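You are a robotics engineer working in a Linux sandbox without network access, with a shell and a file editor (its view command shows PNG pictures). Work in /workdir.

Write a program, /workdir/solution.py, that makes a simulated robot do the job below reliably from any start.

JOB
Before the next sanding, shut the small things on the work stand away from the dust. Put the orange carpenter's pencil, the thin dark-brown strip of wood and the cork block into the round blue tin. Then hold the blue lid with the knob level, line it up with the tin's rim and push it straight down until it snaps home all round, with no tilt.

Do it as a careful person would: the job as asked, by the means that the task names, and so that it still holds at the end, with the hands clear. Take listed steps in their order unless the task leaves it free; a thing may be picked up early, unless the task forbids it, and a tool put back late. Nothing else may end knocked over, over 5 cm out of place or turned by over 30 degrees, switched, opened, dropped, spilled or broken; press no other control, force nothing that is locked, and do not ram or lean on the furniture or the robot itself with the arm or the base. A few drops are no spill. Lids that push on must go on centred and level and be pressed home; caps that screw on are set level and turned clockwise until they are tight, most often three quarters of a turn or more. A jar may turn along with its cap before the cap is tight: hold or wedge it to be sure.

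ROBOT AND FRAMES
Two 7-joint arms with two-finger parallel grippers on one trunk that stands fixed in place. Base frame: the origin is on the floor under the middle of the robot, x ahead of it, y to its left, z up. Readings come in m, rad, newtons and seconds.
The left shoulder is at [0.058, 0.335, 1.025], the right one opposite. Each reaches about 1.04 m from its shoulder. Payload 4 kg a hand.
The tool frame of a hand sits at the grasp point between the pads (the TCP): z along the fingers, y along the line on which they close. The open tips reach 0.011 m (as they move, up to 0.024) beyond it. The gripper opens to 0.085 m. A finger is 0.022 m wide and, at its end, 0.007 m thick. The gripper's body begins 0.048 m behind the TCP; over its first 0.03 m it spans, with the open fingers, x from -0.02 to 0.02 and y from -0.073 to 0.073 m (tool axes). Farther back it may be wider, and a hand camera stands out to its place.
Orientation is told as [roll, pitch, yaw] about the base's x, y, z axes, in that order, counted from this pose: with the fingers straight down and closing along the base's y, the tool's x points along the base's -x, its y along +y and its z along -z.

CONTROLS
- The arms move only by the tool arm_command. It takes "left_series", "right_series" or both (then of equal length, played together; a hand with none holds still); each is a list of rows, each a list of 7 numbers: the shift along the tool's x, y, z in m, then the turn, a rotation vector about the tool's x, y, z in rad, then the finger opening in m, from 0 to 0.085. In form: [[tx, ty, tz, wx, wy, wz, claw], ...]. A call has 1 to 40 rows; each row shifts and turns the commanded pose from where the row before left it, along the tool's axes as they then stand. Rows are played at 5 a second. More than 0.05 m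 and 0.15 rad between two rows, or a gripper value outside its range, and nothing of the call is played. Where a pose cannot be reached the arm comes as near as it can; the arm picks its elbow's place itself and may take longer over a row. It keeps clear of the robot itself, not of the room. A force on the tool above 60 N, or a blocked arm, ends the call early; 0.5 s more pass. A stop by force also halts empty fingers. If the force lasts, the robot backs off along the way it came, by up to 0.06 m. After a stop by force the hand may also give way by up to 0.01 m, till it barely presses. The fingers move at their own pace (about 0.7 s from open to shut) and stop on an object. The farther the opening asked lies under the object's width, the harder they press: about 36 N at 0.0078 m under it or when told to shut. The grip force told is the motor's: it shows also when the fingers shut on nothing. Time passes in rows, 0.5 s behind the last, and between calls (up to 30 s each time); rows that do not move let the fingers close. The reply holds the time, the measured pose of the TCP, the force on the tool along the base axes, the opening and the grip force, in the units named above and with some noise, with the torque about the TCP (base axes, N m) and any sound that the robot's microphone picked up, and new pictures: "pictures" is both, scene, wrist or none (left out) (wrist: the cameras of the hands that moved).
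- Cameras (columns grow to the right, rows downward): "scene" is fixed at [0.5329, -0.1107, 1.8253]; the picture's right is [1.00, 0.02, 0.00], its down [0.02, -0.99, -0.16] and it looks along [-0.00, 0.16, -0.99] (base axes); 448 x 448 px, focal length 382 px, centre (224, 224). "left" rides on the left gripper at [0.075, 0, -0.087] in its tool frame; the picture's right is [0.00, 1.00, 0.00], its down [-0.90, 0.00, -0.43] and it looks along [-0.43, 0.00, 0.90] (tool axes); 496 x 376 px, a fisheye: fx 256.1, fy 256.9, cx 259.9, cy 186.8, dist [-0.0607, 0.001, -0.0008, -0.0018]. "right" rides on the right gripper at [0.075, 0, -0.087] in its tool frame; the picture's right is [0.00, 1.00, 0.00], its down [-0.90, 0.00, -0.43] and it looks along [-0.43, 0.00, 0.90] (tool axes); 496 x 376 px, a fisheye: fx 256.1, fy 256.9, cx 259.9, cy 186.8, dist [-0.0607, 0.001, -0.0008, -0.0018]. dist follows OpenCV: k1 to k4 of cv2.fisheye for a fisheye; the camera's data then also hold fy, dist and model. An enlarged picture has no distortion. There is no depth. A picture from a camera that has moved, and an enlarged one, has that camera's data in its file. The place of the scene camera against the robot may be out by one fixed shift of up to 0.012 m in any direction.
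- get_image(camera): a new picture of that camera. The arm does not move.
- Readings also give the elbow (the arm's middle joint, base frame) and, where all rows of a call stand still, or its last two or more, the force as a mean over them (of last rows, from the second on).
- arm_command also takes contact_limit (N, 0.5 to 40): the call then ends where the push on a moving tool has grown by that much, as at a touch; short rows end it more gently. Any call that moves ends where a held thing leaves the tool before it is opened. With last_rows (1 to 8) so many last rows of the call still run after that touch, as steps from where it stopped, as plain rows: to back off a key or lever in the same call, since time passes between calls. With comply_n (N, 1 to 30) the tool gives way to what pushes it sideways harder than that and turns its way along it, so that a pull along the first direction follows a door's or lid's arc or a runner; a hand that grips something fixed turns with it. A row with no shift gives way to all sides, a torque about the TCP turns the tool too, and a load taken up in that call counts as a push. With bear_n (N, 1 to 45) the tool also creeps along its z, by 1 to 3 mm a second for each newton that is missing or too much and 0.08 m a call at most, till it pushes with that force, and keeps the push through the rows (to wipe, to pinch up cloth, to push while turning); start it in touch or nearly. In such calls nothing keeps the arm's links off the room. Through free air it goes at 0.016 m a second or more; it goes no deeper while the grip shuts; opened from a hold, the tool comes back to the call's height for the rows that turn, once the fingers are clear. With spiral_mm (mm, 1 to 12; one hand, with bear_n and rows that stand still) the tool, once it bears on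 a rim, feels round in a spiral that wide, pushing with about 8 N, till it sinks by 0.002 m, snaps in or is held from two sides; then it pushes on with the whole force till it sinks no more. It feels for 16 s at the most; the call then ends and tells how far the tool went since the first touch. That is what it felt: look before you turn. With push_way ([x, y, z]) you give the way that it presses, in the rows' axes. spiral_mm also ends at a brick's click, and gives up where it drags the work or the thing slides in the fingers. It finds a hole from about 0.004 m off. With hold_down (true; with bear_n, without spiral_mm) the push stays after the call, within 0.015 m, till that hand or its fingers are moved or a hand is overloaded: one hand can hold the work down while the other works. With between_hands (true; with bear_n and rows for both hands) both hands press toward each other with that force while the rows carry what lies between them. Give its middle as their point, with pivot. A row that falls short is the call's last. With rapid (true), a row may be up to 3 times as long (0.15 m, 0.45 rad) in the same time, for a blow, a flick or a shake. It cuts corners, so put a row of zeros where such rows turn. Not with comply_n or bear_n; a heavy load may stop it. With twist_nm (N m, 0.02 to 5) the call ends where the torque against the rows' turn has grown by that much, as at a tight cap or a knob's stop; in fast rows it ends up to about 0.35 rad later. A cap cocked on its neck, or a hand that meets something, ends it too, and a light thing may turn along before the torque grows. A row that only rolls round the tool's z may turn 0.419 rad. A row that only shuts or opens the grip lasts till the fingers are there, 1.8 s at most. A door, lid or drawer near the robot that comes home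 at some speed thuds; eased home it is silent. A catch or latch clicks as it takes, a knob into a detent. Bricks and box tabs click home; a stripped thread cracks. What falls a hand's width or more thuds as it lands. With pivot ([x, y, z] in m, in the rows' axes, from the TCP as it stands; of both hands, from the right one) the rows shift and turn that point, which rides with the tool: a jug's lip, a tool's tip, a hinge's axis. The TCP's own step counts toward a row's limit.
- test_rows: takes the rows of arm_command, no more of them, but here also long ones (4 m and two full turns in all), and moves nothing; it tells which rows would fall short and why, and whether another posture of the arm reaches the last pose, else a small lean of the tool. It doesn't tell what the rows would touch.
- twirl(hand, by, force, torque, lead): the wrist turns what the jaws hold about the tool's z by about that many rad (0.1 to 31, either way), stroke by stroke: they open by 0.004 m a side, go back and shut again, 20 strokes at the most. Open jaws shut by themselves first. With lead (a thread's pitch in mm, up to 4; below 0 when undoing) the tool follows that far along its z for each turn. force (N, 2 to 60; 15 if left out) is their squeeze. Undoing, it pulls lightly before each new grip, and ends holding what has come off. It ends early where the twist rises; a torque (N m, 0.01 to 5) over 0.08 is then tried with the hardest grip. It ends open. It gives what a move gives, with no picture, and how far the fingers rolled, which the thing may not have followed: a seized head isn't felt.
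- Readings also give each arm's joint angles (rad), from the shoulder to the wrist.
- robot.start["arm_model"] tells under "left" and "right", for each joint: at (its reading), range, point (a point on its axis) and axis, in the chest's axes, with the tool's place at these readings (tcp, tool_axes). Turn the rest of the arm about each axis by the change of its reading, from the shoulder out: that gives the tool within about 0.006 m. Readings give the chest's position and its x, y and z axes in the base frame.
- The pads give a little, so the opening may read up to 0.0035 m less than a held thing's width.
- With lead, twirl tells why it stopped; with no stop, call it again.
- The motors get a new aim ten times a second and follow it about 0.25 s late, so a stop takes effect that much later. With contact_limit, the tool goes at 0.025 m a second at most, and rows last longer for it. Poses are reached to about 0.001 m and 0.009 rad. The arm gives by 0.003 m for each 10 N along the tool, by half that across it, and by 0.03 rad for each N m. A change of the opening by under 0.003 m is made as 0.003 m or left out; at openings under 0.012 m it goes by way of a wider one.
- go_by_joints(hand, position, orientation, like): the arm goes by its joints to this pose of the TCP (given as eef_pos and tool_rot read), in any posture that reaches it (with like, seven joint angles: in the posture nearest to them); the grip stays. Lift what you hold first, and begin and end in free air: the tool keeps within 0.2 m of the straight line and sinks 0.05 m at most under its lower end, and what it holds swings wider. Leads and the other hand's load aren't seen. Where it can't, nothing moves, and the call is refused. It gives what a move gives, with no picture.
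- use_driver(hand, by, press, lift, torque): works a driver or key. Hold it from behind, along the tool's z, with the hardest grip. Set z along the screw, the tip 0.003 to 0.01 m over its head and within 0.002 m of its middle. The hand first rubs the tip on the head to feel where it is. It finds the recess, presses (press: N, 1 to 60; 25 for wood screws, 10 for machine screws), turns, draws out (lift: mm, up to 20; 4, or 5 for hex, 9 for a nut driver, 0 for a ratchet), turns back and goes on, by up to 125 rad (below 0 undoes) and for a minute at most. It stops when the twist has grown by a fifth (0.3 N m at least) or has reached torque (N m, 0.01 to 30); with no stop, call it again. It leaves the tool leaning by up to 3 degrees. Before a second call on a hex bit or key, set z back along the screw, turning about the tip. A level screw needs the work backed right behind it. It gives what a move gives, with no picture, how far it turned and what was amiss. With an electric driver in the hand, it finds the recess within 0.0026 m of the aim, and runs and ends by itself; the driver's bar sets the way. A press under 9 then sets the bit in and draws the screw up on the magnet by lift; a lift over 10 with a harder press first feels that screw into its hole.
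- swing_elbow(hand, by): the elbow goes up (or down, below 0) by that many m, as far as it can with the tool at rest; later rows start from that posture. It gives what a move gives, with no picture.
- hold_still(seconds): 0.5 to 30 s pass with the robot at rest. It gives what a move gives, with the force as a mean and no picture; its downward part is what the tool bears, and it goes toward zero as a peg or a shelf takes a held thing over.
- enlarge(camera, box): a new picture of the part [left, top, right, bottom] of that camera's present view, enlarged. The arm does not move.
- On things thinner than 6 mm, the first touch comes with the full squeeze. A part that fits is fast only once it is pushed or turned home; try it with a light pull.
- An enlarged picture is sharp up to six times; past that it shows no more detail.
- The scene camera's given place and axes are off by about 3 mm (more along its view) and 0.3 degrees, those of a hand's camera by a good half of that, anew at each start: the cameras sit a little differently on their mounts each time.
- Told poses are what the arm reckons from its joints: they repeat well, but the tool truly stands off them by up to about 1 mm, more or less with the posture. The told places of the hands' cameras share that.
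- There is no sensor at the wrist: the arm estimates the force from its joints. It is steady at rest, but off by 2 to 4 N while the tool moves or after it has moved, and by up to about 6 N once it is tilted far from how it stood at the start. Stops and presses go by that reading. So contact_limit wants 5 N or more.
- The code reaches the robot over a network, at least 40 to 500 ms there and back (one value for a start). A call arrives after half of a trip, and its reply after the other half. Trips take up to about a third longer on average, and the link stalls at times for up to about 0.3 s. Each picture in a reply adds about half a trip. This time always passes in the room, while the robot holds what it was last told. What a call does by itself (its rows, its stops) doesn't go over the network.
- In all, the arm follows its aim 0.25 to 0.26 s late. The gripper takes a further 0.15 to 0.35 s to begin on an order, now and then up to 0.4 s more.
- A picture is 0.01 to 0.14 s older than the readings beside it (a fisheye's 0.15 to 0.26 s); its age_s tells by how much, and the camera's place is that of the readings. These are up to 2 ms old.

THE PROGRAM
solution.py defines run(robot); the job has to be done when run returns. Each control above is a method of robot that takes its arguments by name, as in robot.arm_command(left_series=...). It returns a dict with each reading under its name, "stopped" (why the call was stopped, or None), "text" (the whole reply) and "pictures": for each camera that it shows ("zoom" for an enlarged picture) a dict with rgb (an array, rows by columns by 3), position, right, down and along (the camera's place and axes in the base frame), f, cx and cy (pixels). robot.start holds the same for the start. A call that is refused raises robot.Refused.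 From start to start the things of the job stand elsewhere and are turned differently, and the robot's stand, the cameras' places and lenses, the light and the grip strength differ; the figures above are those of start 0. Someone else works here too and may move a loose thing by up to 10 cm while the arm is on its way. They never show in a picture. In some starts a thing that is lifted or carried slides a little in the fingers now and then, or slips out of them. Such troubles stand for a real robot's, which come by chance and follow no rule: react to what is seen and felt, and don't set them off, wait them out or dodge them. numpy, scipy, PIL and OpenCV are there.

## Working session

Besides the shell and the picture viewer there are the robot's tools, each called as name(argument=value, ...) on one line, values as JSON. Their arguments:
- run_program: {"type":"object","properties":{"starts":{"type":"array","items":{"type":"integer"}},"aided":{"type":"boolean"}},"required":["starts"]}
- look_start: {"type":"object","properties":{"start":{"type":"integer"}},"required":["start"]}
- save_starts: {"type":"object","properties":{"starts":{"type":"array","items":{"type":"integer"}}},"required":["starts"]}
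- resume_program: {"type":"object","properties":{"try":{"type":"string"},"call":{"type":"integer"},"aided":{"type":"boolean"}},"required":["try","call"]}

Start 0 reads:
clock: 0.0
left_eef_pos: [0.4063, 0.213, 1.16]
left_tool_rot: [0.0, 0.002, -0.004]
left_wrist_force: [0.0, 0.0, 0.0]
left_wrist_torque: [0.0, 0.0, 0.0]
left_finger_gap: 0.0851
left_grasp_force: 0.1
left_joint angles: [-0.314, 0.195, -0.808, 1.339, 0.14, 1.667, 2.676]
left_elbow: [0.1308, 0.3609, 1.4382]
right_eef_pos: [0.359, -0.1115, 1.1642]
right_tool_rot: [0.0, 0.0, 0.0]
right_wrist_force: [0.0, 0.0, 0.0]
right_wrist_torque: [0.0, 0.0, 0.0]
right_finger_gap: 0.0851
right_grasp_force: 0.1
right_joint angles: [0.583, 0.14, -0.056, 1.33, 0.007, 1.672, 2.506]
right_elbow: [0.1109, -0.3029, 1.4418]
chest position: [0.0, -0.0, 1.0248]
chest axes: [[1.0, -0.0004, 0.0], [0.0004, 1.0, 0.0], [0.0, 0.0, 1.0]]
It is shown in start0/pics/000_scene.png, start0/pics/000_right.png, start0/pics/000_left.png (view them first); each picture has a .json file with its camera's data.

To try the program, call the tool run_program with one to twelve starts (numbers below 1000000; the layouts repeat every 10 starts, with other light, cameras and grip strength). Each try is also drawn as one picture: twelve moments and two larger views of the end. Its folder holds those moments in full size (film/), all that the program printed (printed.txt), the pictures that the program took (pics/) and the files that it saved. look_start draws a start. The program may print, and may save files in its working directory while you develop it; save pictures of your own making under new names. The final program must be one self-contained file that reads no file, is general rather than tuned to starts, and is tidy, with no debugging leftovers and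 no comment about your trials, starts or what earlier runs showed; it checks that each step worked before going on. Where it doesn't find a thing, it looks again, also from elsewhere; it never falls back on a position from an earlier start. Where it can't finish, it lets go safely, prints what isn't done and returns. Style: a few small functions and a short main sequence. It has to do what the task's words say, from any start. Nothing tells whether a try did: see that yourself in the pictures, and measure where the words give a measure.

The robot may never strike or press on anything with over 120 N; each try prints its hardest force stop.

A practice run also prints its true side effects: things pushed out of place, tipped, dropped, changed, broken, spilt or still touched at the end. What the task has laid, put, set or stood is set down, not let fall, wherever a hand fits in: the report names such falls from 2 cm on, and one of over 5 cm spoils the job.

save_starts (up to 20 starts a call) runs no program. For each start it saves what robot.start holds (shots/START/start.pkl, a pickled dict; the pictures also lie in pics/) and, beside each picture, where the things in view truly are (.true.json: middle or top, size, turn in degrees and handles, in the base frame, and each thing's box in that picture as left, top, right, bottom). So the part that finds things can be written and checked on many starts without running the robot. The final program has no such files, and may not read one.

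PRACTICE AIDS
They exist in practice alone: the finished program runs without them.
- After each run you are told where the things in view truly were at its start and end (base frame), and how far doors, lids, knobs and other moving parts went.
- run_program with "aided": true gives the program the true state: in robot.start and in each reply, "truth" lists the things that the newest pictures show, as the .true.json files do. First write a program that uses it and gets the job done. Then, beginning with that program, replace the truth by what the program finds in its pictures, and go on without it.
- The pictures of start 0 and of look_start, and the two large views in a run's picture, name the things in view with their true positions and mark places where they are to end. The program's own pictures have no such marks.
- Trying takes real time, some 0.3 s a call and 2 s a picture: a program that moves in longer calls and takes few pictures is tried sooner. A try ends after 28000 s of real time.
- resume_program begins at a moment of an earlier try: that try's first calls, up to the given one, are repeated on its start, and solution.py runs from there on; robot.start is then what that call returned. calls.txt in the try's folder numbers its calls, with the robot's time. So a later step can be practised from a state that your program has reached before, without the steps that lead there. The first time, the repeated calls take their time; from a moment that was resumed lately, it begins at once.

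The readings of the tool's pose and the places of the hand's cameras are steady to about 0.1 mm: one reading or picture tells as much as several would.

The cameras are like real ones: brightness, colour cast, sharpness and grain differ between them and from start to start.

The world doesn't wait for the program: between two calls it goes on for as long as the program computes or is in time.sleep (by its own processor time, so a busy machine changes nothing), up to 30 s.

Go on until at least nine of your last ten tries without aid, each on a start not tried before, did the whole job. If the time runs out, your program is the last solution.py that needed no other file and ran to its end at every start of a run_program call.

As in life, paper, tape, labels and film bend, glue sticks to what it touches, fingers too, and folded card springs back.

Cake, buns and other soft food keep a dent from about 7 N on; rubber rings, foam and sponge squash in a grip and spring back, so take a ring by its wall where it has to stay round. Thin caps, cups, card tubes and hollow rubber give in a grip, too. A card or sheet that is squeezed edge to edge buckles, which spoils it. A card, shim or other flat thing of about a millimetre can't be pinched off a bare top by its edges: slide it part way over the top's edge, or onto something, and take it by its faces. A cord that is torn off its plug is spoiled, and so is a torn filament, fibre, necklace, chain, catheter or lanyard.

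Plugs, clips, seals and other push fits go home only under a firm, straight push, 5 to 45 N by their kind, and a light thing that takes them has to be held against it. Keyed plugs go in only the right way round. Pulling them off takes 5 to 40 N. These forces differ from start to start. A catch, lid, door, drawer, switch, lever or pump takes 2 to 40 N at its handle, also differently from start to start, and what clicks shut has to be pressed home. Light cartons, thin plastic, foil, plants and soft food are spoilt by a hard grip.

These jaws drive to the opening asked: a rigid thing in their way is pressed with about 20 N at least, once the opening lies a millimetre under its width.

```bash
cd /workdir; ls -laR . | head -50; cat start0/pics/*.json; nproc; free -g; python3 -c "import cv2, numpy, scipy; print(cv2.__version__, numpy.__version__, scipy.__version__)"; pip list 2>/dev/null
```

```text
.:
total 16
drwxr-xr-x  4 agent agent 4096 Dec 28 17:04 .
drwxr-xr-x 22 root  root  4096 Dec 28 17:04 ..
drwxr-xr-x  2 agent agent 4096 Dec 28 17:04 pics
drwxr-xr-x  3 agent agent 4096 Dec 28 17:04 start0

./pics:
total 8
drwxr-xr-x 2 agent agent 4096 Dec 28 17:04 .
drwxr-xr-x 4 agent agent 4096 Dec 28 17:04 ..

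./start0:
total 12
drwxr-xr-x 3 agent agent 4096 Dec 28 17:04 .
drwxr-xr-x 4 agent agent 4096 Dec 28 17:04 ..
drwxr-xr-x 2 agent agent 4096 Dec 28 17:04 pics

./start0/pics:
total 892
drwxr-xr-x 2 agent agent   4096 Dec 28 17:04 .
drwxr-xr-x 3 agent agent   4096 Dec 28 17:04 ..
-rw-r--r-- 1 agent agent    273 Jan  1  1970 000_left.json
-rw-r--r-- 1 agent agent 275588 Jan  1  1970 000_left.png
-rw-r--r-- 1 agent agent    273 Jan  1  1970 000_right.json
-rw-r--r-- 1 agent agent 285290 Jan  1  1970 000_right.png
-rw-r--r-- 1 agent agent    198 Jan  1  1970 000_scene.json
-rw-r--r-- 1 agent agent 326792 Jan  1  1970 000_scene.png
{"position": [0.3314, 0.2129, 1.2469], "right": [0.0039, 1.0, 0.0006], "down": [0.9036, -0.0037, 0.4284], "along": [0.4284, -0.0011, -0.9036], "f": 256.1, "cx": 259.9, "cy": 186.8, "fy": 256.9, "dist": [-0.0607, 0.001, -0.0008, -0.0018], "model": "fisheye", "age_s": 0.191}{"position": [0.2837, -0.1116, 1.2512], "right": [0.0013, 1.0, 0.0013], "down": [0.9032, -0.0017, 0.4294], "along": [0.4294, 0.0007, -0.9032], "f": 256.1, "cx": 259.9, "cy": 186.8, "fy": 256.9, "dist": [-0.0607, 0.001, -0.0008, -0.0018], "model": "fisheye", "age_s": 0.172}{"position": [0.5329, -0.1107, 1.8253], "right": [0.9998, 0.0205, 0.0], "down": [0.0203, -0.9869, -0.1601], "along": [-0.0033, 0.1601, -0.9871], "f": 382.3, "cx": 224.0, "cy": 224.0, "age_s": 0.123}2
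               total        used        free      shared  buff/cache   available
Mem:               3           0           3           0           0           3
Swap:              0           0           0
4.12.0 2.3.5 1.16.1
```

View /workdir/start0/pics/000_scene.png

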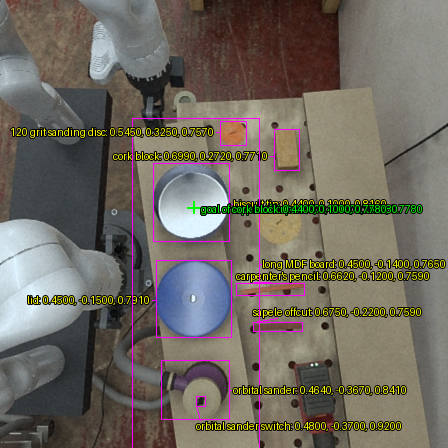

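View /workdir/start0/pics/000_right.png

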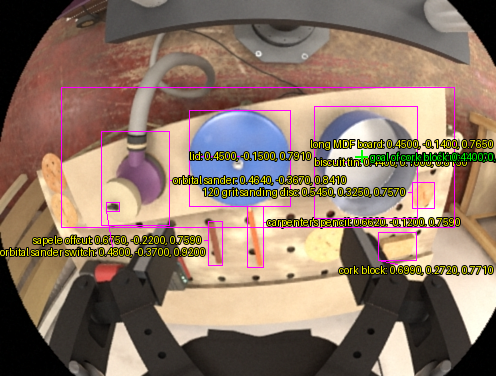

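View /workdir/start0/pics/000_left.png

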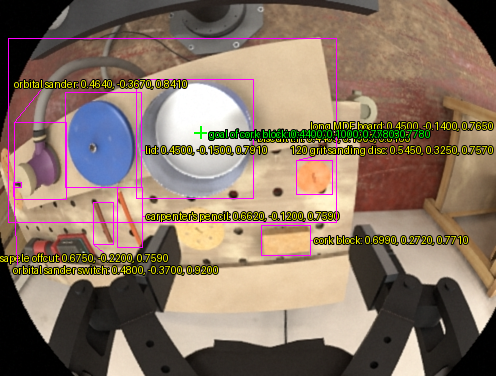

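save_starts(starts=[0,1,2,3,4,5,6,7,8,9,10,11,12,13,14,15,16,17,18,19])

```text
shots/0: start.pkl, pics/000_scene.true.json, pics/000_right.true.json, pics/000_left.true.json
shots/1: start.pkl, pics/000_scene.true.json, pics/000_right.true.json, pics/000_left.true.json
shots/2: start.pkl, pics/000_scene.true.json, pics/000_right.true.json, pics/000_left.true.json
shots/3: start.pkl, pics/000_scene.true.json, pics/000_right.true.json, pics/000_left.true.json
shots/4: start.pkl, pics/000_scene.true.json, pics/000_right.true.json, pics/000_left.true.json
shots/5: start.pkl, pics/000_scene.true.json, pics/000_right.true.json, pics/000_left.true.json
shots/6: start.pkl, pics/000_scene.true.json, pics/000_right.true.json, pics/000_left.true.json
shots/7: start.pkl, pics/000_scene.true.json, pics/000_right.true.json, pics/000_left.true.json
shots/8: start.pkl, pics/000_scene.true.json, pics/000_right.true.json, pics/000_left.true.json
shots/9: start.pkl, pics/000_scene.true.json, pics/000_right.true.json, pics/000_left.true.json
shots/10: start.pkl, pics/000_scene.true.json, pics/000_right.true.json, pics/000_left.true.json
shots/11: start.pkl, pics/000_scene.true.json, pics/000_right.true.json, pics/000_left.true.json
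shots/12: start.pkl, pics/000_scene.true.json, pics/000_right.true.json, pics/000_left.true.json
shots/13: start.pkl, pics/000_scene.true.json, pics/000_right.true.json, pics/000_left.true.json
shots/14: start.pkl, pics/000_scene.true.json, pics/000_right.true.json, pics/000_left.true.json
shots/15: start.pkl, pics/000_scene.true.json, pics/000_right.true.json, pics/000_left.true.json
shots/16: start.pkl, pics/000_scene.true.json, pics/000_right.true.json, pics/000_left.true.json
shots/17: start.pkl, pics/000_scene.true.json, pics/000_right.true.json, pics/000_left.true.json
shots/18: start.pkl, pics/000_scene.true.json, pics/000_right.true.json, pics/000_left.true.json
shots/19: start.pkl, pics/000_scene.true.json, pics/000_right.true.json, pics/000_left.true.json
```

```bash
cd /workdir; ls -R shots/0; cat shots/0/pics/000_scene.true.json; echo; python3 -c "
import pickle
s=pickle.load(open('shots/0/start.pkl','rb'))
for k,v in s.items():
    if k=='pictures':
        for c,p in v.items(): print(c,{a:(b.shape if a=='rgb' else b) for a,b in p.items()})
    else: print(k,repr(v))
"
python3 -c "
from PIL import Image
for n,rg in enumerate([range(0,6),range(6,12)]):
    M=Image.new('RGB',(448*3,448*2))
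    for j,i in enumerate(rg):
        M.paste(Image.open(f'shots/{i}/pics/000_scene.png'),(448*(j%3),448*(j//3)))
    M.save(f'pics/m{n}.png')
"
```

```text
shots/0:
pics
start.pkl

shots/0/pics:
000_left.json
000_left.png
000_left.true.json
000_right.json
000_right.png
000_right.true.json
000_scene.json
000_scene.png
000_scene.true.json
{"time_s": 0.0, "things": [{"name": "carpenter's pencil", "centre": [0.662, -0.12, 0.759], "size": [0.17, 0.013, 0.007], "yaw": -172.0, "tilt": 0, "foot_top_z": [0.756, 0.763], "box": [236, 283, 304, 295]}, {"name": "biscuit tin", "top": [0.44, 0.1, 0.778], "size": [0.143, 0.143], "yaw": 180.0}, {"name": "sapele offcut", "centre": [0.675, -0.22, 0.759], "size": [0.13, 0.016, 0.006], "yaw": -176.0, "tilt": 0, "foot_top_z": [0.756, 0.762], "box": [253, 322, 302, 331]}, {"name": "cork block", "centre": [0.699, 0.272, 0.771], "size": [0.11, 0.06, 0.03], "yaw": -85.0, "tilt": 0, "foot_top_z": [0.756, 0.786], "box": [274, 129, 299, 170]}, {"name": "biscuit tin", "centre": [0.44, 0.1, 0.816], "size": [0.196, 0.196, 0.085], "yaw": 180.0, "tilt": 0, "foot_top_z": [0.774, 0.859], "box": [153, 163, 229, 241]}, {"name": "orbital sander switch", "centre": [0.48, -0.37, 0.92], "handles": [[0.478, -0.369, 0.925]], "moves": "turns", "axis": [0.18, 0.98, 0.0], "pivot": [0.485, -0.37, 0.91], "now": 0.1, "shut_open": [0.0, 50.0], "box": [196, 396, 205, 406]}, {"name": "lid", "centre": [0.45, -0.15, 0.791], "size": [0.202, 0.202, 0.034], "yaw": 180.0, "tilt": 0, "foot_top_z": [0.774, 0.808], "handles": [[0.45, -0.15, 0.803]], "box": [156, 260, 231, 337]}, {"name": "long MDF board", "centre": [0.45, -0.14, 0.765], "size": [0.98, 0.205, 0.018], "yaw": -79.0, "tilt": 0, "foot_top_z": [0.756, 0.774], "box": [132, 118, 259, 448]}, {"name": "120 grit sanding disc",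 "centre": [0.545, 0.325, 0.757], "size": [0.076, 0.076, 0.002], "yaw": -160.0, "tilt": 0, "foot_top_z": [0.756, 0.758], "box": [220, 121, 246, 145]}, {"name": "orbital sander", "centre": [0.464, -0.367, 0.841], "size": [0.125, 0.168, 0.133], "yaw": -100.0, "tilt": 0, "foot_top_z": [0.774, 0.907], "box": [161, 360, 229, 419]}]}
stopped None
text 'clock: 0.0\nleft_eef_pos: [0.4063, 0.213, 1.16]\nleft_tool_rot: [0.0, 0.002, -0.004]\nleft_wrist_force: [0.0, 0.0, 0.0]\nleft_wrist_torque: [0.0, 0.0, 0.0]\nleft_finger_gap: 0.0851\nleft_grasp_force: 0.1\nleft_joint angles: [-0.314, 0.195, -0.808, 1.339, 0.14, 1.667, 2.676]\nleft_elbow: [0.1308, 0.3609, 1.4382]\nright_eef_pos: [0.359, -0.1115, 1.1642]\nright_tool_rot: [0.0, 0.0, 0.0]\nright_wrist_force: [0.0, 0.0, 0.0]\nright_wrist_torque: [0.0, 0.0, 0.0]\nright_finger_gap: 0.0851\nright_grasp_force: 0.1\nright_joint angles: [0.583, 0.14, -0.056, 1.33, 0.007, 1.672, 2.506]\nright_elbow: [0.1109, -0.3029, 1.4418]\nchest position: [0.0, -0.0, 1.0248]\nchest axes: [[1.0, -0.0004, 0.0], [0.0004, 1.0, 0.0], [0.0, 0.0, 1.0]]'
clock 0.0
left_eef_pos [0.4063, 0.213, 1.16]
left_tool_rot [0.0, 0.002, -0.004]
left_wrist_force [0.0, 0.0, 0.0]
left_wrist_torque [0.0, 0.0, 0.0]
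left_finger_gap 0.0851
left_grasp_force 0.1
left_joint angles [-0.314, 0.195, -0.808, 1.339, 0.14, 1.667, 2.676]
left_elbow [0.1308, 0.3609, 1.4382]
right_eef_pos [0.359, -0.1115, 1.1642]
right_tool_rot [0.0, 0.0, 0.0]
right_wrist_force [0.0, 0.0, 0.0]
right_wrist_torque [0.0, 0.0, 0.0]
right_finger_gap 0.0851
right_grasp_force 0.1
right_joint angles [0.583, 0.14, -0.056, 1.33, 0.007, 1.672, 2.506]
right_elbow [0.1109, -0.3029, 1.4418]
chest position [0.0, -0.0, 1.0248]
chest axes [[1.0, -0.0004, 0.0], [0.0004, 1.0, 0.0], [0.0, 0.0, 1.0]]
scene {'position': array([ 0.5329, -0.1107,  1.8253]), 'right': array([0.9998, 0.0205, 0.    ]), 'down': array([ 0.0203, -0.9869, -0.1601]), 'along': array([-0.0033,  0.1601, -0.9871]), 'f': 382.3, 'cx': 224.0, 'cy': 224.0, 'age_s': 0.123, 'rgb': (448, 448, 3)}
right {'position': array([ 0.2837, -0.1116,  1.2512]), 'right': array([0.0013, 1.    , 0.0013]), 'down': array([ 0.9032, -0.0017,  0.4294]), 'along': array([ 4.294e-01,  7.000e-04, -9.032e-01]), 'f': 256.1, 'cx': 259.9, 'cy': 186.8, 'fy': 256.9, 'dist': array([-0.0607,  0.001 , -0.0008, -0.0018]), 'model': 'fisheye', 'age_s': 0.172, 'rgb': (376, 496, 3)}
left {'position': array([0.3314, 0.2129, 1.2469]), 'right': array([3.9e-03, 1.0e+00, 6.0e-04]), 'down': array([ 0.9036, -0.0037,  0.4284]), 'along': array([ 0.4284, -0.0011, -0.9036]), 'f': 256.1, 'cx': 259.9, 'cy': 186.8, 'fy': 256.9, 'dist': array([-0.0607,  0.001 , -0.0008, -0.0018]), 'model': 'fisheye', 'age_s': 0.191, 'rgb': (376, 496, 3)}
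arm_model {'left': {'at': [-0.31503, 0.19478, -0.80756, 1.33832, 0.1398, 1.66766, 2.67472], 'range': [[-3.05433, 3.05433], [-2.19911, 2.19911], [-3.05433, 3.05433], [0.03491, 2.53073], [-3.05433, 3.05433], [-2.04204, 2.04204], [-3.05433, 3.05433]], 'point': [[0.06, 0.33, -0.1284], [0.0583, 0.3351, 0.0], [0.0951, 0.3538, 0.2064], [0.1309, 0.3608, 0.4137], [0.313, 0.2614, 0.4345], [0.4069, 0.2135, 0.4447], [0.4066, 0.2133, 0.2772]], 'axis': [[0.0, 0.0, -1.0], [-0.3098, 0.9508, 0.0], [0.1841, 0.06, 0.9811], [0.4599, 0.8769, -0.1399], [0.8878, -0.4503, 0.0957], [0.4524, 0.8918, -0.0012], [-0.0014, -0.0006, -1.0]], 'slides': [False, False, False, False, False, False, False], 'tcp': [0.4064, 0.2132, 0.1352], 'tool_axes': [[-1.0, 0.0027, 0.0014], [0.0027, 1.0, -0.0006], [-0.0014, -0.0006, -1.0]]}, 'right': {'at': [0.58207, 0.13928, -0.05515, 1.33012, 0.0075, 1.67255, 2.50577], 'range': [[-3.05433, 3.05433], [-2.19911, 2.19911], [-3.05433, 3.05433], [0.03491, 2.53073], [-3.05433, 3.05433], [-2.04204, 2.04204], [-3.05433, 3.05433]], 'point': [[0.06, -0.33, -0.1284], [0.063, -0.3345, 0.0], [0.0908, -0.3238, 0.2083], [0.1114, -0.3026, 0.4167], [0.2745, -0.1743, 0.4379], [0.3592, -0.1116, 0.4487], [0.359, -0.1114, 0.2812]], 'axis': [[0.0, 0.0, 1.0], [-0.5498, 0.8353, 0.0], [-0.1159, -0.0763, -0.9903], [-0.5945, 0.8041, 0.0076], [-0.8004, -0.5908, -0.1014], [-0.5939, 0.8045, 0.0001], [0.0002, 0.0, 1.0]], 'slides': [False, False, False, False, False, False, False], 'tcp': [0.359, -0.1114, 0.1392], 'tool_axes': [[-1.0, 0.0, 0.0002], [0.0, 1.0, 0.0], [-0.0002, 0.0, -1.0]]}}
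```

View /workdir/pics/m0.png

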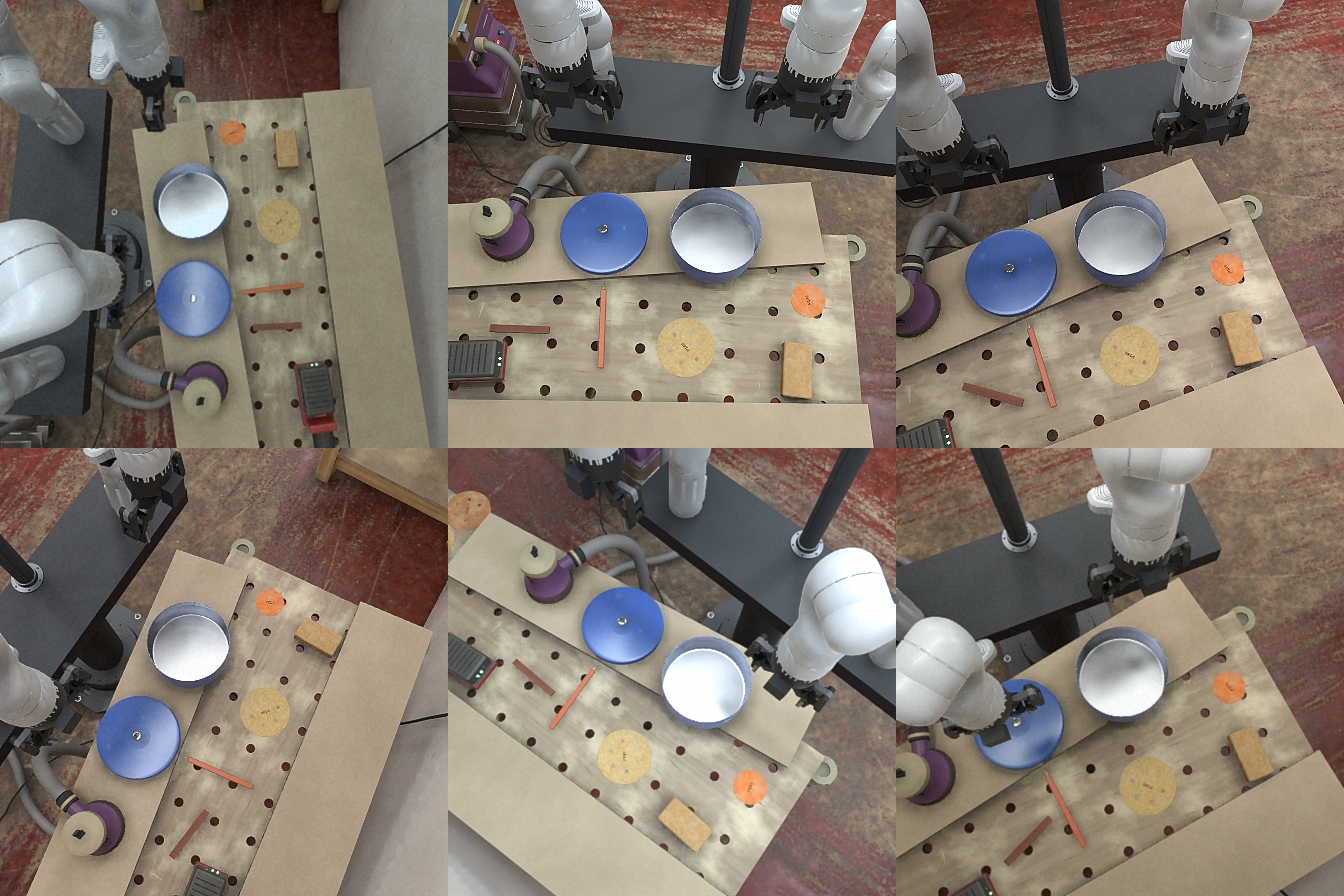

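View /workdir/pics/m1.png

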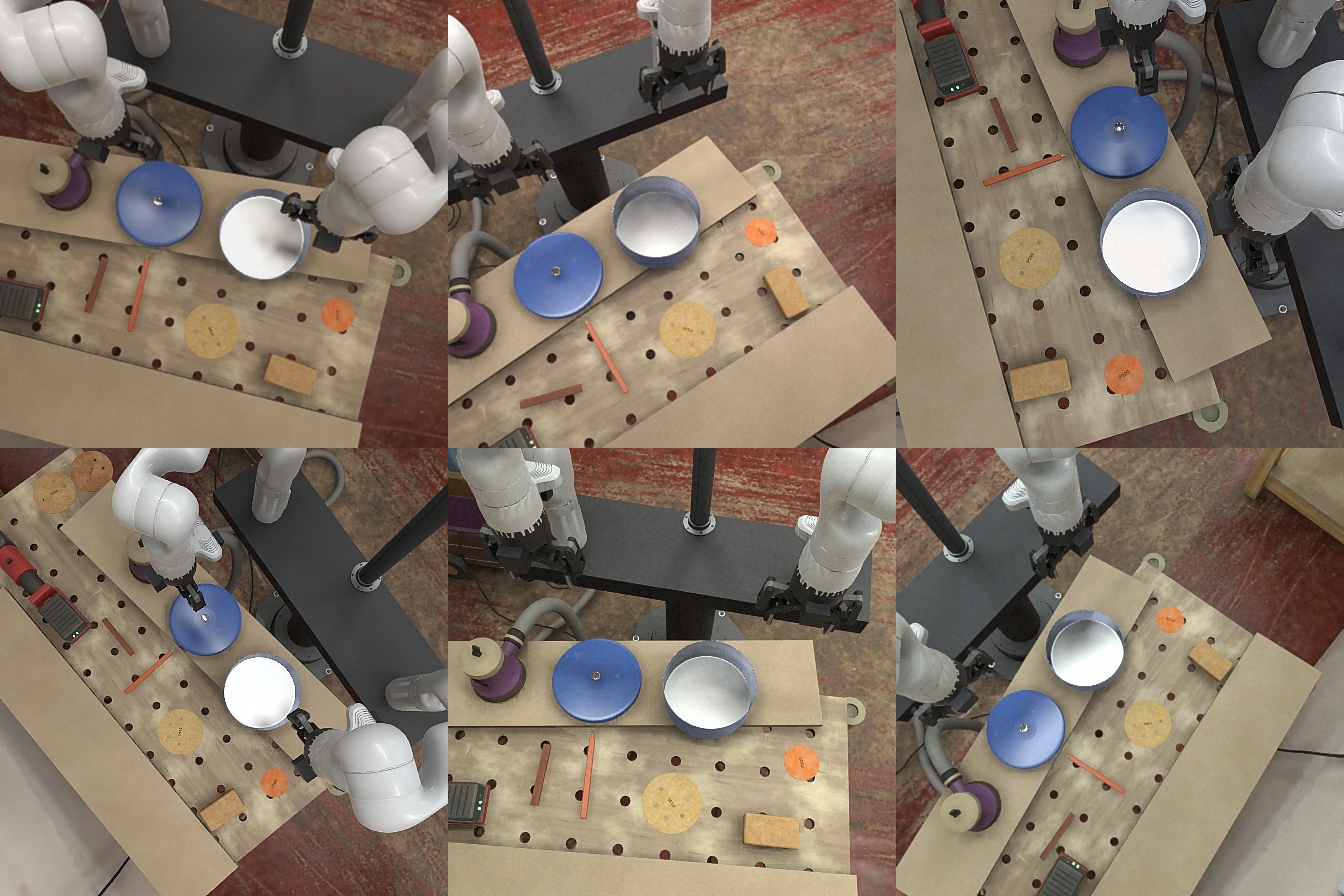

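```bash
cd /workdir; cat > tab.py <<'E'
import json,pickle,sys,glob
import numpy as np
for i in range(20):
    s=pickle.load(open(f'shots/{i}/start.pkl','rb'))
    th={}
    for c in ['scene','left','right']:
        for t in json.load(open(f'shots/{i}/pics/000_{c}.true.json'))['things']:
            if 'centre' in t: th[t['name']]=t
    p=s['pictures']['scene']
    print(i,'cam',p['position'],p['along'],p['f'],'L',s['left_eef_pos'],s['left_tool_rot'],'R',s['right_eef_pos'],s['right_tool_rot'],'chest',s['chest position'],s['chest axes'][0], s['pictures']['left']['f'])
    for n in ["carpenter's pencil",'sapele offcut','cork block','biscuit tin','lid']+(['long MDF board'] if i<3 else []):
        t=th.get(n)
        print('     ',n[:8],t and (t['centre'],t['size'],t['yaw'],t['foot_top_z']))
print(th.keys())
E
python3 tab.py
```

```text
0 cam [ 0.5329 -0.1107  1.8253] [-0.0033  0.1601 -0.9871] 382.3 L [0.4063, 0.213, 1.16] [0.0, 0.002, -0.004] R [0.359, -0.1115, 1.1642] [0.0, 0.0, 0.0] chest [0.0, -0.0, 1.0248] [1.0, -0.0004, 0.0] 256.1
      carpente ([0.662, -0.12, 0.759], [0.17, 0.013, 0.007], -172.0, [0.756, 0.763])
      sapele o ([0.675, -0.22, 0.759], [0.13, 0.016, 0.006], -176.0, [0.756, 0.762])
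      cork blo ([0.699, 0.272, 0.771], [0.11, 0.06, 0.03], -85.0, [0.756, 0.786])
      biscuit  ([0.44, 0.1, 0.816], [0.196, 0.196, 0.085], 180.0, [0.774, 0.859])
      lid ([0.45, -0.15, 0.791], [0.202, 0.202, 0.034], 180.0, [0.774, 0.808])
      long MDF ([0.45, -0.14, 0.765], [0.98, 0.205, 0.018], -79.0, [0.756, 0.774])
1 cam [ 0.8213 -0.0434  1.8226] [-0.3702 -0.0444 -0.9279] 479.6 L [0.3665, 0.0845, 1.1705] [0.0, 0.0, 0.0] R [0.3855, -0.251, 1.1638] [0.0, -0.002, -0.002] chest [-0.0002, 0.0, 1.0248] [1.0, -0.0004, 0.0] 256.1
      carpente ([0.662, -0.22, 0.759], [0.17, 0.013, 0.007], -172.0, [0.756, 0.763])
      sapele o ([0.687, -0.398, 0.759], [0.13, 0.016, 0.006], 95.0, [0.756, 0.762])
      cork blo ([0.7, 0.2, 0.771], [0.11, 0.06, 0.03], 180.0, [0.756, 0.786])
      biscuit  ([0.44, 0.0, 0.816], [0.196, 0.196, 0.085], 180.0, [0.774, 0.859])
      lid ([0.45, -0.25, 0.791], [0.202, 0.202, 0.034], 180.0, [0.774, 0.808])
      long MDF ([0.45, -0.24, 0.765], [0.98, 0.205, 0.018], -79.0, [0.756, 0.774])
2 cam [ 0.8228 -0.0357  1.8001] [-0.3885  0.0865 -0.9174] 478.6 L [0.4224, 0.1807, 1.1247] [-0.002, 0.007, 0.0] R [0.4184, -0.1908, 1.1364] [0.0, 0.0, -0.002] chest [-0.0002, -0.0001, 1.0247] [1.0, -0.0004, 0.0] 256.1
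      carpente ([0.662, -0.17, 0.759], [0.17, 0.013, 0.007], -172.0, [0.756, 0.763])
      sapele o ([0.695, -0.276, 0.759], [0.13, 0.016, 0.006], -117.0, [0.756, 0.762])
      cork blo ([0.7, 0.25, 0.771], [0.11, 0.06, 0.03], 180.0, [0.756, 0.786])
      biscuit  ([0.44, 0.05, 0.816], [0.196, 0.196, 0.085], 180.0, [0.774, 0.859])
      lid ([0.45, -0.2, 0.791], [0.202, 0.202, 0.034], 180.0, [0.774, 0.808])
      long MDF ([0.45, -0.19, 0.765], [0.98, 0.205, 0.018], -79.0, [0.756, 0.774])
3 cam [ 0.6731 -0.1726  1.8605] [-0.1183  0.1947 -0.9737] 439.1 L [0.349, 0.141, 1.1734] [0.002, -0.002, -0.002] R [0.4014, -0.2222, 1.1353] [0.0, 0.0, 0.0] chest [0.0001, 0.0001, 1.0248] [1.0, -0.0004, 0.0] 256.1
      carpente ([0.662, -0.17, 0.759], [0.17, 0.013, 0.007], -172.0, [0.756, 0.763])
      sapele o ([0.672, -0.327, 0.759], [0.13, 0.016, 0.006], 83.0, [0.756, 0.762])
      cork blo ([0.7, 0.25, 0.771], [0.11, 0.06, 0.03], 180.0, [0.756, 0.786])
      biscuit  ([0.44, 0.05, 0.816], [0.196, 0.196, 0.085], 180.0, [0.774, 0.859])
      lid ([0.45, -0.2, 0.791], [0.202, 0.202, 0.034], 180.0, [0.774, 0.808])
4 cam [0.6987 0.1608 1.8048] [-0.2173 -0.1879 -0.9578] 446.7 L [0.4257, 0.1741, 1.0757] [-0.002, -0.002, 0.0] R [0.4015, -0.2245, 1.1602] [0.0, -0.002, 0.0] chest [0.0001, -0.0001, 1.0247] [1.0, -0.0004, 0.0] 256.1
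      carpente ([0.662, -0.17, 0.759], [0.17, 0.013, 0.007], -172.0, [0.756, 0.763])
      sapele o ([0.686, -0.278, 0.759], [0.13, 0.016, 0.006], 92.0, [0.756, 0.762])
      cork blo ([0.701, 0.215, 0.771], [0.11, 0.06, 0.03], 91.0, [0.756, 0.786])
      biscuit  ([0.44, 0.05, 0.816], [0.196, 0.196, 0.085], 180.0, [0.774, 0.859])
      lid ([0.45, -0.2, 0.791], [0.202, 0.202, 0.034], 180.0, [0.774, 0.808])
5 cam [6.1940e-01 5.0000e-04 1.8458e+00] [-0.226   0.0905 -0.9699] 479.0 L [0.3499, 0.1395, 1.1757] [0.0, 0.0, 0.0] R [0.4416, -0.1282, 1.077] [0.0, 0.001, -0.002] chest [-0.0001, 0.0, 1.0249] [1.0, -0.0004, 0.0] 256.1
      carpente ([0.612, -0.12, 0.759], [0.17, 0.013, 0.007], -172.0, [0.756, 0.763])
      sapele o ([0.641, -0.215, 0.759], [0.13, 0.016, 0.006], 114.0, [0.756, 0.762])
      cork blo ([0.65, 0.3, 0.771], [0.11, 0.06, 0.03], 180.0, [0.756, 0.786])
      biscuit  ([0.39, 0.1, 0.816], [0.196, 0.196, 0.085], 180.0, [0.774, 0.859])
      lid ([0.4, -0.15, 0.791], [0.202, 0.202, 0.034], 180.0, [0.774, 0.808])
6 cam [0.585  0.0603 1.8325] [-0.1289 -0.0479 -0.9905] 458.2 L [0.4271, 0.1717, 1.0813] [0.0, 0.0, 0.002] R [0.4215, -0.1843, 1.0959] [0.002, 0.0, -0.002] chest [-0.0002, -0.0001, 1.0248] [1.0, 0.0, 0.0] 256.1
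      carpente ([0.662, -0.12, 0.759], [0.17, 0.013, 0.007], -172.0, [0.756, 0.763])
      sapele o ([0.675, -0.22, 0.759], [0.13, 0.016, 0.006], -176.0, [0.756, 0.762])
      cork blo ([0.706, 0.263, 0.771], [0.11, 0.06, 0.03], -89.0, [0.756, 0.786])
      biscuit  ([0.44, 0.1, 0.816], [0.196, 0.196, 0.085], 180.0, [0.774, 0.859])
      lid ([0.45, -0.15, 0.791], [0.202, 0.202, 0.034], 180.0, [0.774, 0.808])
7 cam [ 0.8667 -0.041   1.8142] [-0.3449  0.158  -0.9253] 465.9 L [0.4184, 0.1894, 1.1409] [0.0, 0.0, -0.001] R [0.4409, -0.1307, 1.0936] [0.0, 0.0, 0.0] chest [0.0001, -0.0002, 1.0248] [1.0, -0.0004, 0.0] 256.1
      carpente ([0.712, -0.12, 0.759], [0.17, 0.013, 0.007], -172.0, [0.756, 0.763])
      sapele o ([0.736, -0.256, 0.759], [0.13, 0.016, 0.006], -99.0, [0.756, 0.762])
      cork blo ([0.75, 0.3, 0.771], [0.11, 0.06, 0.03], 180.0, [0.756, 0.786])
      biscuit  ([0.49, 0.1, 0.816], [0.196, 0.196, 0.085], 180.0, [0.774, 0.859])
      lid ([0.5, -0.15, 0.791], [0.202, 0.202, 0.034], 180.0, [0.774, 0.808])
8 cam [0.5367 0.2331 1.8312] [-0.0509 -0.226  -0.9728] 541.9 L [0.3583, 0.1172, 1.153] [0.0, -0.002, 0.0] R [0.4271, -0.1695, 1.1043] [0.0, 0.0, 0.0] chest [0.0001, 0.0001, 1.0247] [1.0, -0.0004, 0.0] 256.1
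      carpente ([0.662, -0.17, 0.759], [0.17, 0.013, 0.007], -172.0, [0.756, 0.763])
      sapele o ([0.684, -0.279, 0.759], [0.13, 0.016, 0.006], 101.0, [0.756, 0.762])
      cork blo ([0.7, 0.25, 0.771], [0.11, 0.06, 0.03], 180.0, [0.756, 0.786])
      biscuit  ([0.44, 0.05, 0.816], [0.196, 0.196, 0.085], 180.0, [0.774, 0.859])
      lid ([0.45, -0.2, 0.791], [0.202, 0.202, 0.034], 180.0, [0.774, 0.808])
9 cam [0.4964 0.0665 1.8766] [-0.0494 -0.0726 -0.9961] 401.2 L [0.4027, 0.2225, 1.148] [0.0, 0.0, 0.0] R [0.4246, -0.1764, 1.0799] [0.0, 0.0, 0.0] chest [0.0001, 0.0, 1.0248] [1.0, -0.0004, 0.0] 256.1
      carpente ([0.612, -0.12, 0.759], [0.17, 0.013, 0.007], -172.0, [0.756, 0.763])
      sapele o ([0.627, -0.252, 0.759], [0.13, 0.016, 0.006], 95.0, [0.756, 0.762])
      cork blo ([0.65, 0.3, 0.771], [0.11, 0.06, 0.03], 180.0, [0.756, 0.786])
      biscuit  ([0.39, 0.1, 0.816], [0.196, 0.196, 0.085], 180.0, [0.774, 0.859])
      lid ([0.4, -0.15, 0.791], [0.202, 0.202, 0.034], 180.0, [0.774, 0.808])
10 cam [0.7932 0.0904 1.7782] [-0.3658 -0.0702 -0.928 ] 470.5 L [0.4043, 0.2192, 1.1058] [0.0, 0.0, 0.0] R [0.4185, -0.1914, 1.1438] [0.0, -0.002, 0.0] chest [0.0001, 0.0001, 1.0247] [1.0, -0.0004, 0.0] 256.1
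      carpente ([0.662, -0.12, 0.759], [0.17, 0.013, 0.007], -172.0, [0.756, 0.763])
      sapele o ([0.675, -0.22, 0.759], [0.13, 0.016, 0.006], -176.0, [0.756, 0.762])
      cork blo ([0.699, 0.272, 0.771], [0.11, 0.06, 0.03], -85.0, [0.756, 0.786])
      biscuit  ([0.44, 0.1, 0.816], [0.196, 0.196, 0.085], 180.0, [0.774, 0.859])
      lid ([0.45, -0.15, 0.791], [0.202, 0.202, 0.034], 180.0, [0.774, 0.808])
11 cam [ 0.6625 -0.1406  1.8736] [-0.1165  0.139  -0.9834] 420.1 L [0.3691, 0.0715, 1.1533] [0.0, 0.0, 0.0] R [0.3961, -0.2337, 1.1316] [0.0, -0.001, 0.0] chest [0.0, 0.0001, 1.0247] [1.0, 0.0, 0.0] 256.1
      carpente ([0.662, -0.22, 0.759], [0.17, 0.013, 0.007], -172.0, [0.756, 0.763])
      sapele o ([0.687, -0.398, 0.759], [0.13, 0.016, 0.006], 95.0, [0.756, 0.762])
      cork blo ([0.7, 0.2, 0.771], [0.11, 0.06, 0.03], -180.0, [0.756, 0.786])
      biscuit  ([0.44, 0.0, 0.816], [0.196, 0.196, 0.085], 180.0, [0.774, 0.859])
      lid ([0.45, -0.25, 0.791], [0.202, 0.202, 0.034], 180.0, [0.774, 0.808])
12 cam [ 0.8196 -0.0549  1.8011] [-0.3834  0.0953 -0.9187] 479.3 L [0.4331, 0.1541, 1.1354] [0.0, 0.0, 0.0] R [0.3951, -0.2362, 1.1252] [0.0, -0.002, -0.002] chest [0.0, -0.0001, 1.0247] [1.0, 0.0, 0.0] 256.1
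      carpente ([0.662, -0.17, 0.759], [0.17, 0.013, 0.007], -172.0, [0.756, 0.763])
      sapele o ([0.695, -0.276, 0.759], [0.13, 0.016, 0.006], -117.0, [0.756, 0.762])
      cork blo ([0.7, 0.25, 0.771], [0.11, 0.06, 0.03], -180.0, [0.756, 0.786])
      biscuit  ([0.44, 0.05, 0.816], [0.196, 0.196, 0.085], 180.0, [0.774, 0.859])
      lid ([0.45, -0.2, 0.791], [0.202, 0.202, 0.034], 180.0, [0.774, 0.808])
13 cam [0.6649 0.1676 1.8414] [-0.1787 -0.1649 -0.97  ] 443.6 L [0.4204, 0.1871, 1.0898] [0.0, 0.0, 0.002] R [0.3917, -0.2414, 1.108] [0.0, -0.002, 0.0] chest [0.0001, 0.0002, 1.0249] [1.0, 0.0, 0.0] 256.1
      carpente ([0.662, -0.17, 0.759], [0.17, 0.013, 0.007], -172.0, [0.756, 0.763])
      sapele o ([0.672, -0.327, 0.759], [0.13, 0.016, 0.006], 83.0, [0.756, 0.762])
      cork blo ([0.7, 0.25, 0.771], [0.11, 0.06, 0.03], -180.0, [0.756, 0.786])
      biscuit  ([0.44, 0.05, 0.816], [0.196, 0.196, 0.085], 180.0, [0.774, 0.859])
      lid ([0.45, -0.2, 0.791], [0.202, 0.202, 0.034], 180.0, [0.774, 0.808])
14 cam [0.5447 0.1314 1.8389] [-0.1185 -0.1131 -0.9865] 448.0 L [0.4411, 0.1313, 1.1112] [-0.002, -0.002, 0.0] R [0.4218, -0.1826, 1.1491] [-0.004, 0.0, 0.0] chest [-0.0, -0.0, 1.0247] [1.0, -0.0004, 0.0] 256.1
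      carpente ([0.662, -0.17, 0.759], [0.17, 0.013, 0.007], -172.0, [0.756, 0.763])
      sapele o ([0.686, -0.278, 0.759], [0.13, 0.016, 0.006], 92.0, [0.756, 0.762])
      cork blo ([0.701, 0.215, 0.771], [0.11, 0.06, 0.03], 91.0, [0.756, 0.786])
      biscuit  ([0.44, 0.05, 0.816], [0.196, 0.196, 0.085], 180.0, [0.774, 0.859])
      lid ([0.45, -0.2, 0.791], [0.202, 0.202, 0.034], 180.0, [0.774, 0.808])
15 cam [0.8521 0.1764 2.1319] [-0.3114 -0.1241 -0.9422] 615.4 L [0.4214, 0.1847, 1.0716] [0.0, 0.0, 0.0] R [0.4347, -0.1498, 1.1396] [0.0, 0.0, -0.002] chest [0.0, 0.0001, 1.0249] [1.0, -0.0004, 0.0] 256.1
      carpente ([0.612, -0.12, 0.759], [0.17, 0.013, 0.007], -172.0, [0.756, 0.763])
      sapele o ([0.641, -0.215, 0.759], [0.13, 0.016, 0.006], 114.0, [0.756, 0.762])
      cork blo ([0.65, 0.3, 0.771], [0.11, 0.06, 0.03], 180.0, [0.756, 0.786])
      biscuit  ([0.39, 0.1, 0.816], [0.196, 0.196, 0.085], 180.0, [0.774, 0.859])
      lid ([0.4, -0.15, 0.791], [0.202, 0.202, 0.034], 180.0, [0.774, 0.808])
16 cam [0.6436 0.2636 1.7935] [-0.1758 -0.229  -0.9574] 439.3 L [0.4003, 0.2258, 1.1785] [0.0, 0.0, 0.0] R [0.4261, -0.1724, 1.1216] [0.0, 0.0, 0.0] chest [0.0, -0.0002, 1.0248] [1.0, -0.0004, 0.0] 256.1
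      carpente ([0.662, -0.12, 0.759], [0.17, 0.013, 0.007], -172.0, [0.756, 0.763])
      sapele o ([0.675, -0.22, 0.759], [0.13, 0.016, 0.006], -176.0, [0.756, 0.762])
      cork blo ([0.706, 0.263, 0.771], [0.11, 0.06, 0.03], -89.0, [0.756, 0.786])
      biscuit  ([0.44, 0.1, 0.816], [0.196, 0.196, 0.085], 180.0, [0.774, 0.859])
      lid ([0.45, -0.15, 0.791], [0.202, 0.202, 0.034], 180.0, [0.774, 0.808])
17 cam [0.8752 0.0342 1.8113] [-0.3736  0.0145 -0.9275] 508.5 L [0.35, 0.1374, 1.1798] [0.0, -0.002, -0.004] R [0.4387, -0.1378, 1.108] [0.0, 0.002, -0.002] chest [0.0002, -0.0, 1.0247] [1.0, -0.0004, 0.0] 256.1
      carpente ([0.712, -0.12, 0.759], [0.17, 0.013, 0.007], -172.0, [0.756, 0.763])
      sapele o ([0.736, -0.256, 0.759], [0.13, 0.016, 0.006], -99.0, [0.756, 0.762])
      cork blo ([0.75, 0.3, 0.771], [0.11, 0.06, 0.03], 180.0, [0.756, 0.786])
      biscuit  ([0.49, 0.1, 0.816], [0.196, 0.196, 0.085], 180.0, [0.774, 0.859])
      lid ([0.5, -0.15, 0.791], [0.202, 0.202, 0.034], 180.0, [0.774, 0.808])
18 cam [ 0.4944 -0.1282  1.8683] [-0.0556  0.1102 -0.9923] 416.4 L [0.4215, 0.1855, 1.0884] [-0.002, 0.0, 0.0] R [0.4091, -0.21, 1.1398] [0.0, -0.002, -0.002] chest [0.0, -0.0, 1.0249] [1.0, -0.0004, 0.0] 256.1
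      carpente ([0.662, -0.17, 0.759], [0.17, 0.013, 0.007], -172.0, [0.756, 0.763])
      sapele o ([0.684, -0.279, 0.759], [0.13, 0.016, 0.006], 101.0, [0.756, 0.762])
      cork blo ([0.7, 0.25, 0.771], [0.11, 0.06, 0.03], 180.0, [0.756, 0.786])
      biscuit  ([0.44, 0.05, 0.816], [0.196, 0.196, 0.085], 180.0, [0.774, 0.859])
      lid ([0.45, -0.2, 0.791], [0.202, 0.202, 0.034], 180.0, [0.774, 0.808])
19 cam [ 0.7332 -0.0172  1.8266] [-0.3328  0.1144 -0.936 ] 489.5 L [0.3532, 0.1291, 1.1792] [0.0, 0.002, 0.0] R [0.4318, -0.1567, 1.1197] [-0.002, 0.002, 0.001] chest [0.0001, 0.0001, 1.0248] [1.0, -0.0004, 0.0] 256.1
      carpente ([0.612, -0.12, 0.759], [0.17, 0.013, 0.007], -172.0, [0.756, 0.763])
      sapele o ([0.627, -0.252, 0.759], [0.13, 0.016, 0.006], 95.0, [0.756, 0.762])
      cork blo ([0.65, 0.3, 0.771], [0.11, 0.06, 0.03], 180.0, [0.756, 0.786])
      biscuit  ([0.39, 0.1, 0.816], [0.196, 0.196, 0.085], 180.0, [0.774, 0.859])
      lid ([0.4, -0.15, 0.791], [0.202, 0.202, 0.034], 180.0, [0.774, 0.808])
dict_keys(["carpenter's pencil", 'sapele offcut', 'cork block', 'biscuit tin', 'orbital sander switch', 'lid', 'long MDF board', 'orbital sander'])
```

```bash
cd /workdir; cat > solution.py <<'E'
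import numpy as np, pickle
from scipy.spatial.transform import Rotation as Rot
R0=np.diag([-1.,1,-1])
class Arm:
    def __init__(s,robot,side):
        s.r=robot; s.side=side; s.take(robot.start); s.gap=0.085
    def take(s,o):
        s.o=o
        s.p=np.array(o[s.side+'_eef_pos']); s.R=Rot.from_euler('xyz',o[s.side+'_tool_rot']).as_matrix()@R0
    def go(s,p,yaw=0,gap=None,pitch=0,step=0.045,**kw):
        if gap is not None: s.gap=gap
        R=Rot.from_euler('z',yaw).as_matrix()@Rot.from_euler('y',pitch).as_matrix()@R0
        w=Rot.from_matrix(s.R.T@R).as_rotvec(); d=np.array(p)-s.p
        n=int(max(1,np.ceil(np.linalg.norm(d)/step),np.ceil(np.linalg.norm(w)/0.14)))
        rows=[];Rc=s.R
        for i in range(n):
            rows.append([*(Rc.T@d/n),*(w/n),s.gap]); Rc=Rc@Rot.from_rotvec(w/n).as_matrix()
        o=s.r.arm_command(**{s.side+'_series':rows},**kw); s.take(o)
        print(s.side,'->',np.round(p,4),yaw,'got',o[s.side+'_eef_pos'],o[s.side+'_tool_rot'],o['stopped'],o[s.side+'_wrist_force'],o[s.side+'_joint angles'],o['clock'])
        return o
def run(robot):
    L=Arm(robot,'left');R=Arm(robot,'right')
    T={t['name']:t for t in robot.start['truth'] if 'centre' in t}
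    lid=np.array(T['lid']['centre']); tin=np.array(T['biscuit tin']['centre'])
    o=L.go([0.35,0.45,1.15],pictures='none'); print(o['text']); print(o.keys())
    R.go([0.35,-0.45,1.15],pictures='scene')
    o=robot.enlarge(camera='scene',box=[140,150,320,330]); print(o['text'],{k:v if k!='rgb' else v.shape for k,v in o['pictures']['zoom'].items()})
    R.go([lid[0],lid[1],0.95],pictures='wrist')
    R.go([lid[0],lid[1],0.86],pictures='wrist')
    R.go([lid[0]-0.1,lid[1],0.87],pitch=-0.6,pictures='wrist')
    o=robot.enlarge(camera='right',box=[160,60,360,260]); print(o['text'],{k:v if k!='rgb' else v.shape for k,v in o['pictures']['zoom'].items()})
    R.go([tin[0],tin[1],1.0],pictures='wrist')
    R.go([tin[0],tin[1],0.92],pictures='wrist')
    R.go([tin[0],-0.05,1.0],yaw=1.57,pitch=-0.5,pictures='both')
    R.go([0.66,-0.17,0.92],pictures='both')
    R.go([0.66,-0.12,0.83],gap=0.04,pictures='both')
    R.go([0.66,-0.12,0.83],gap=0.0,pictures='both')
E
```

```text
(no output)
```

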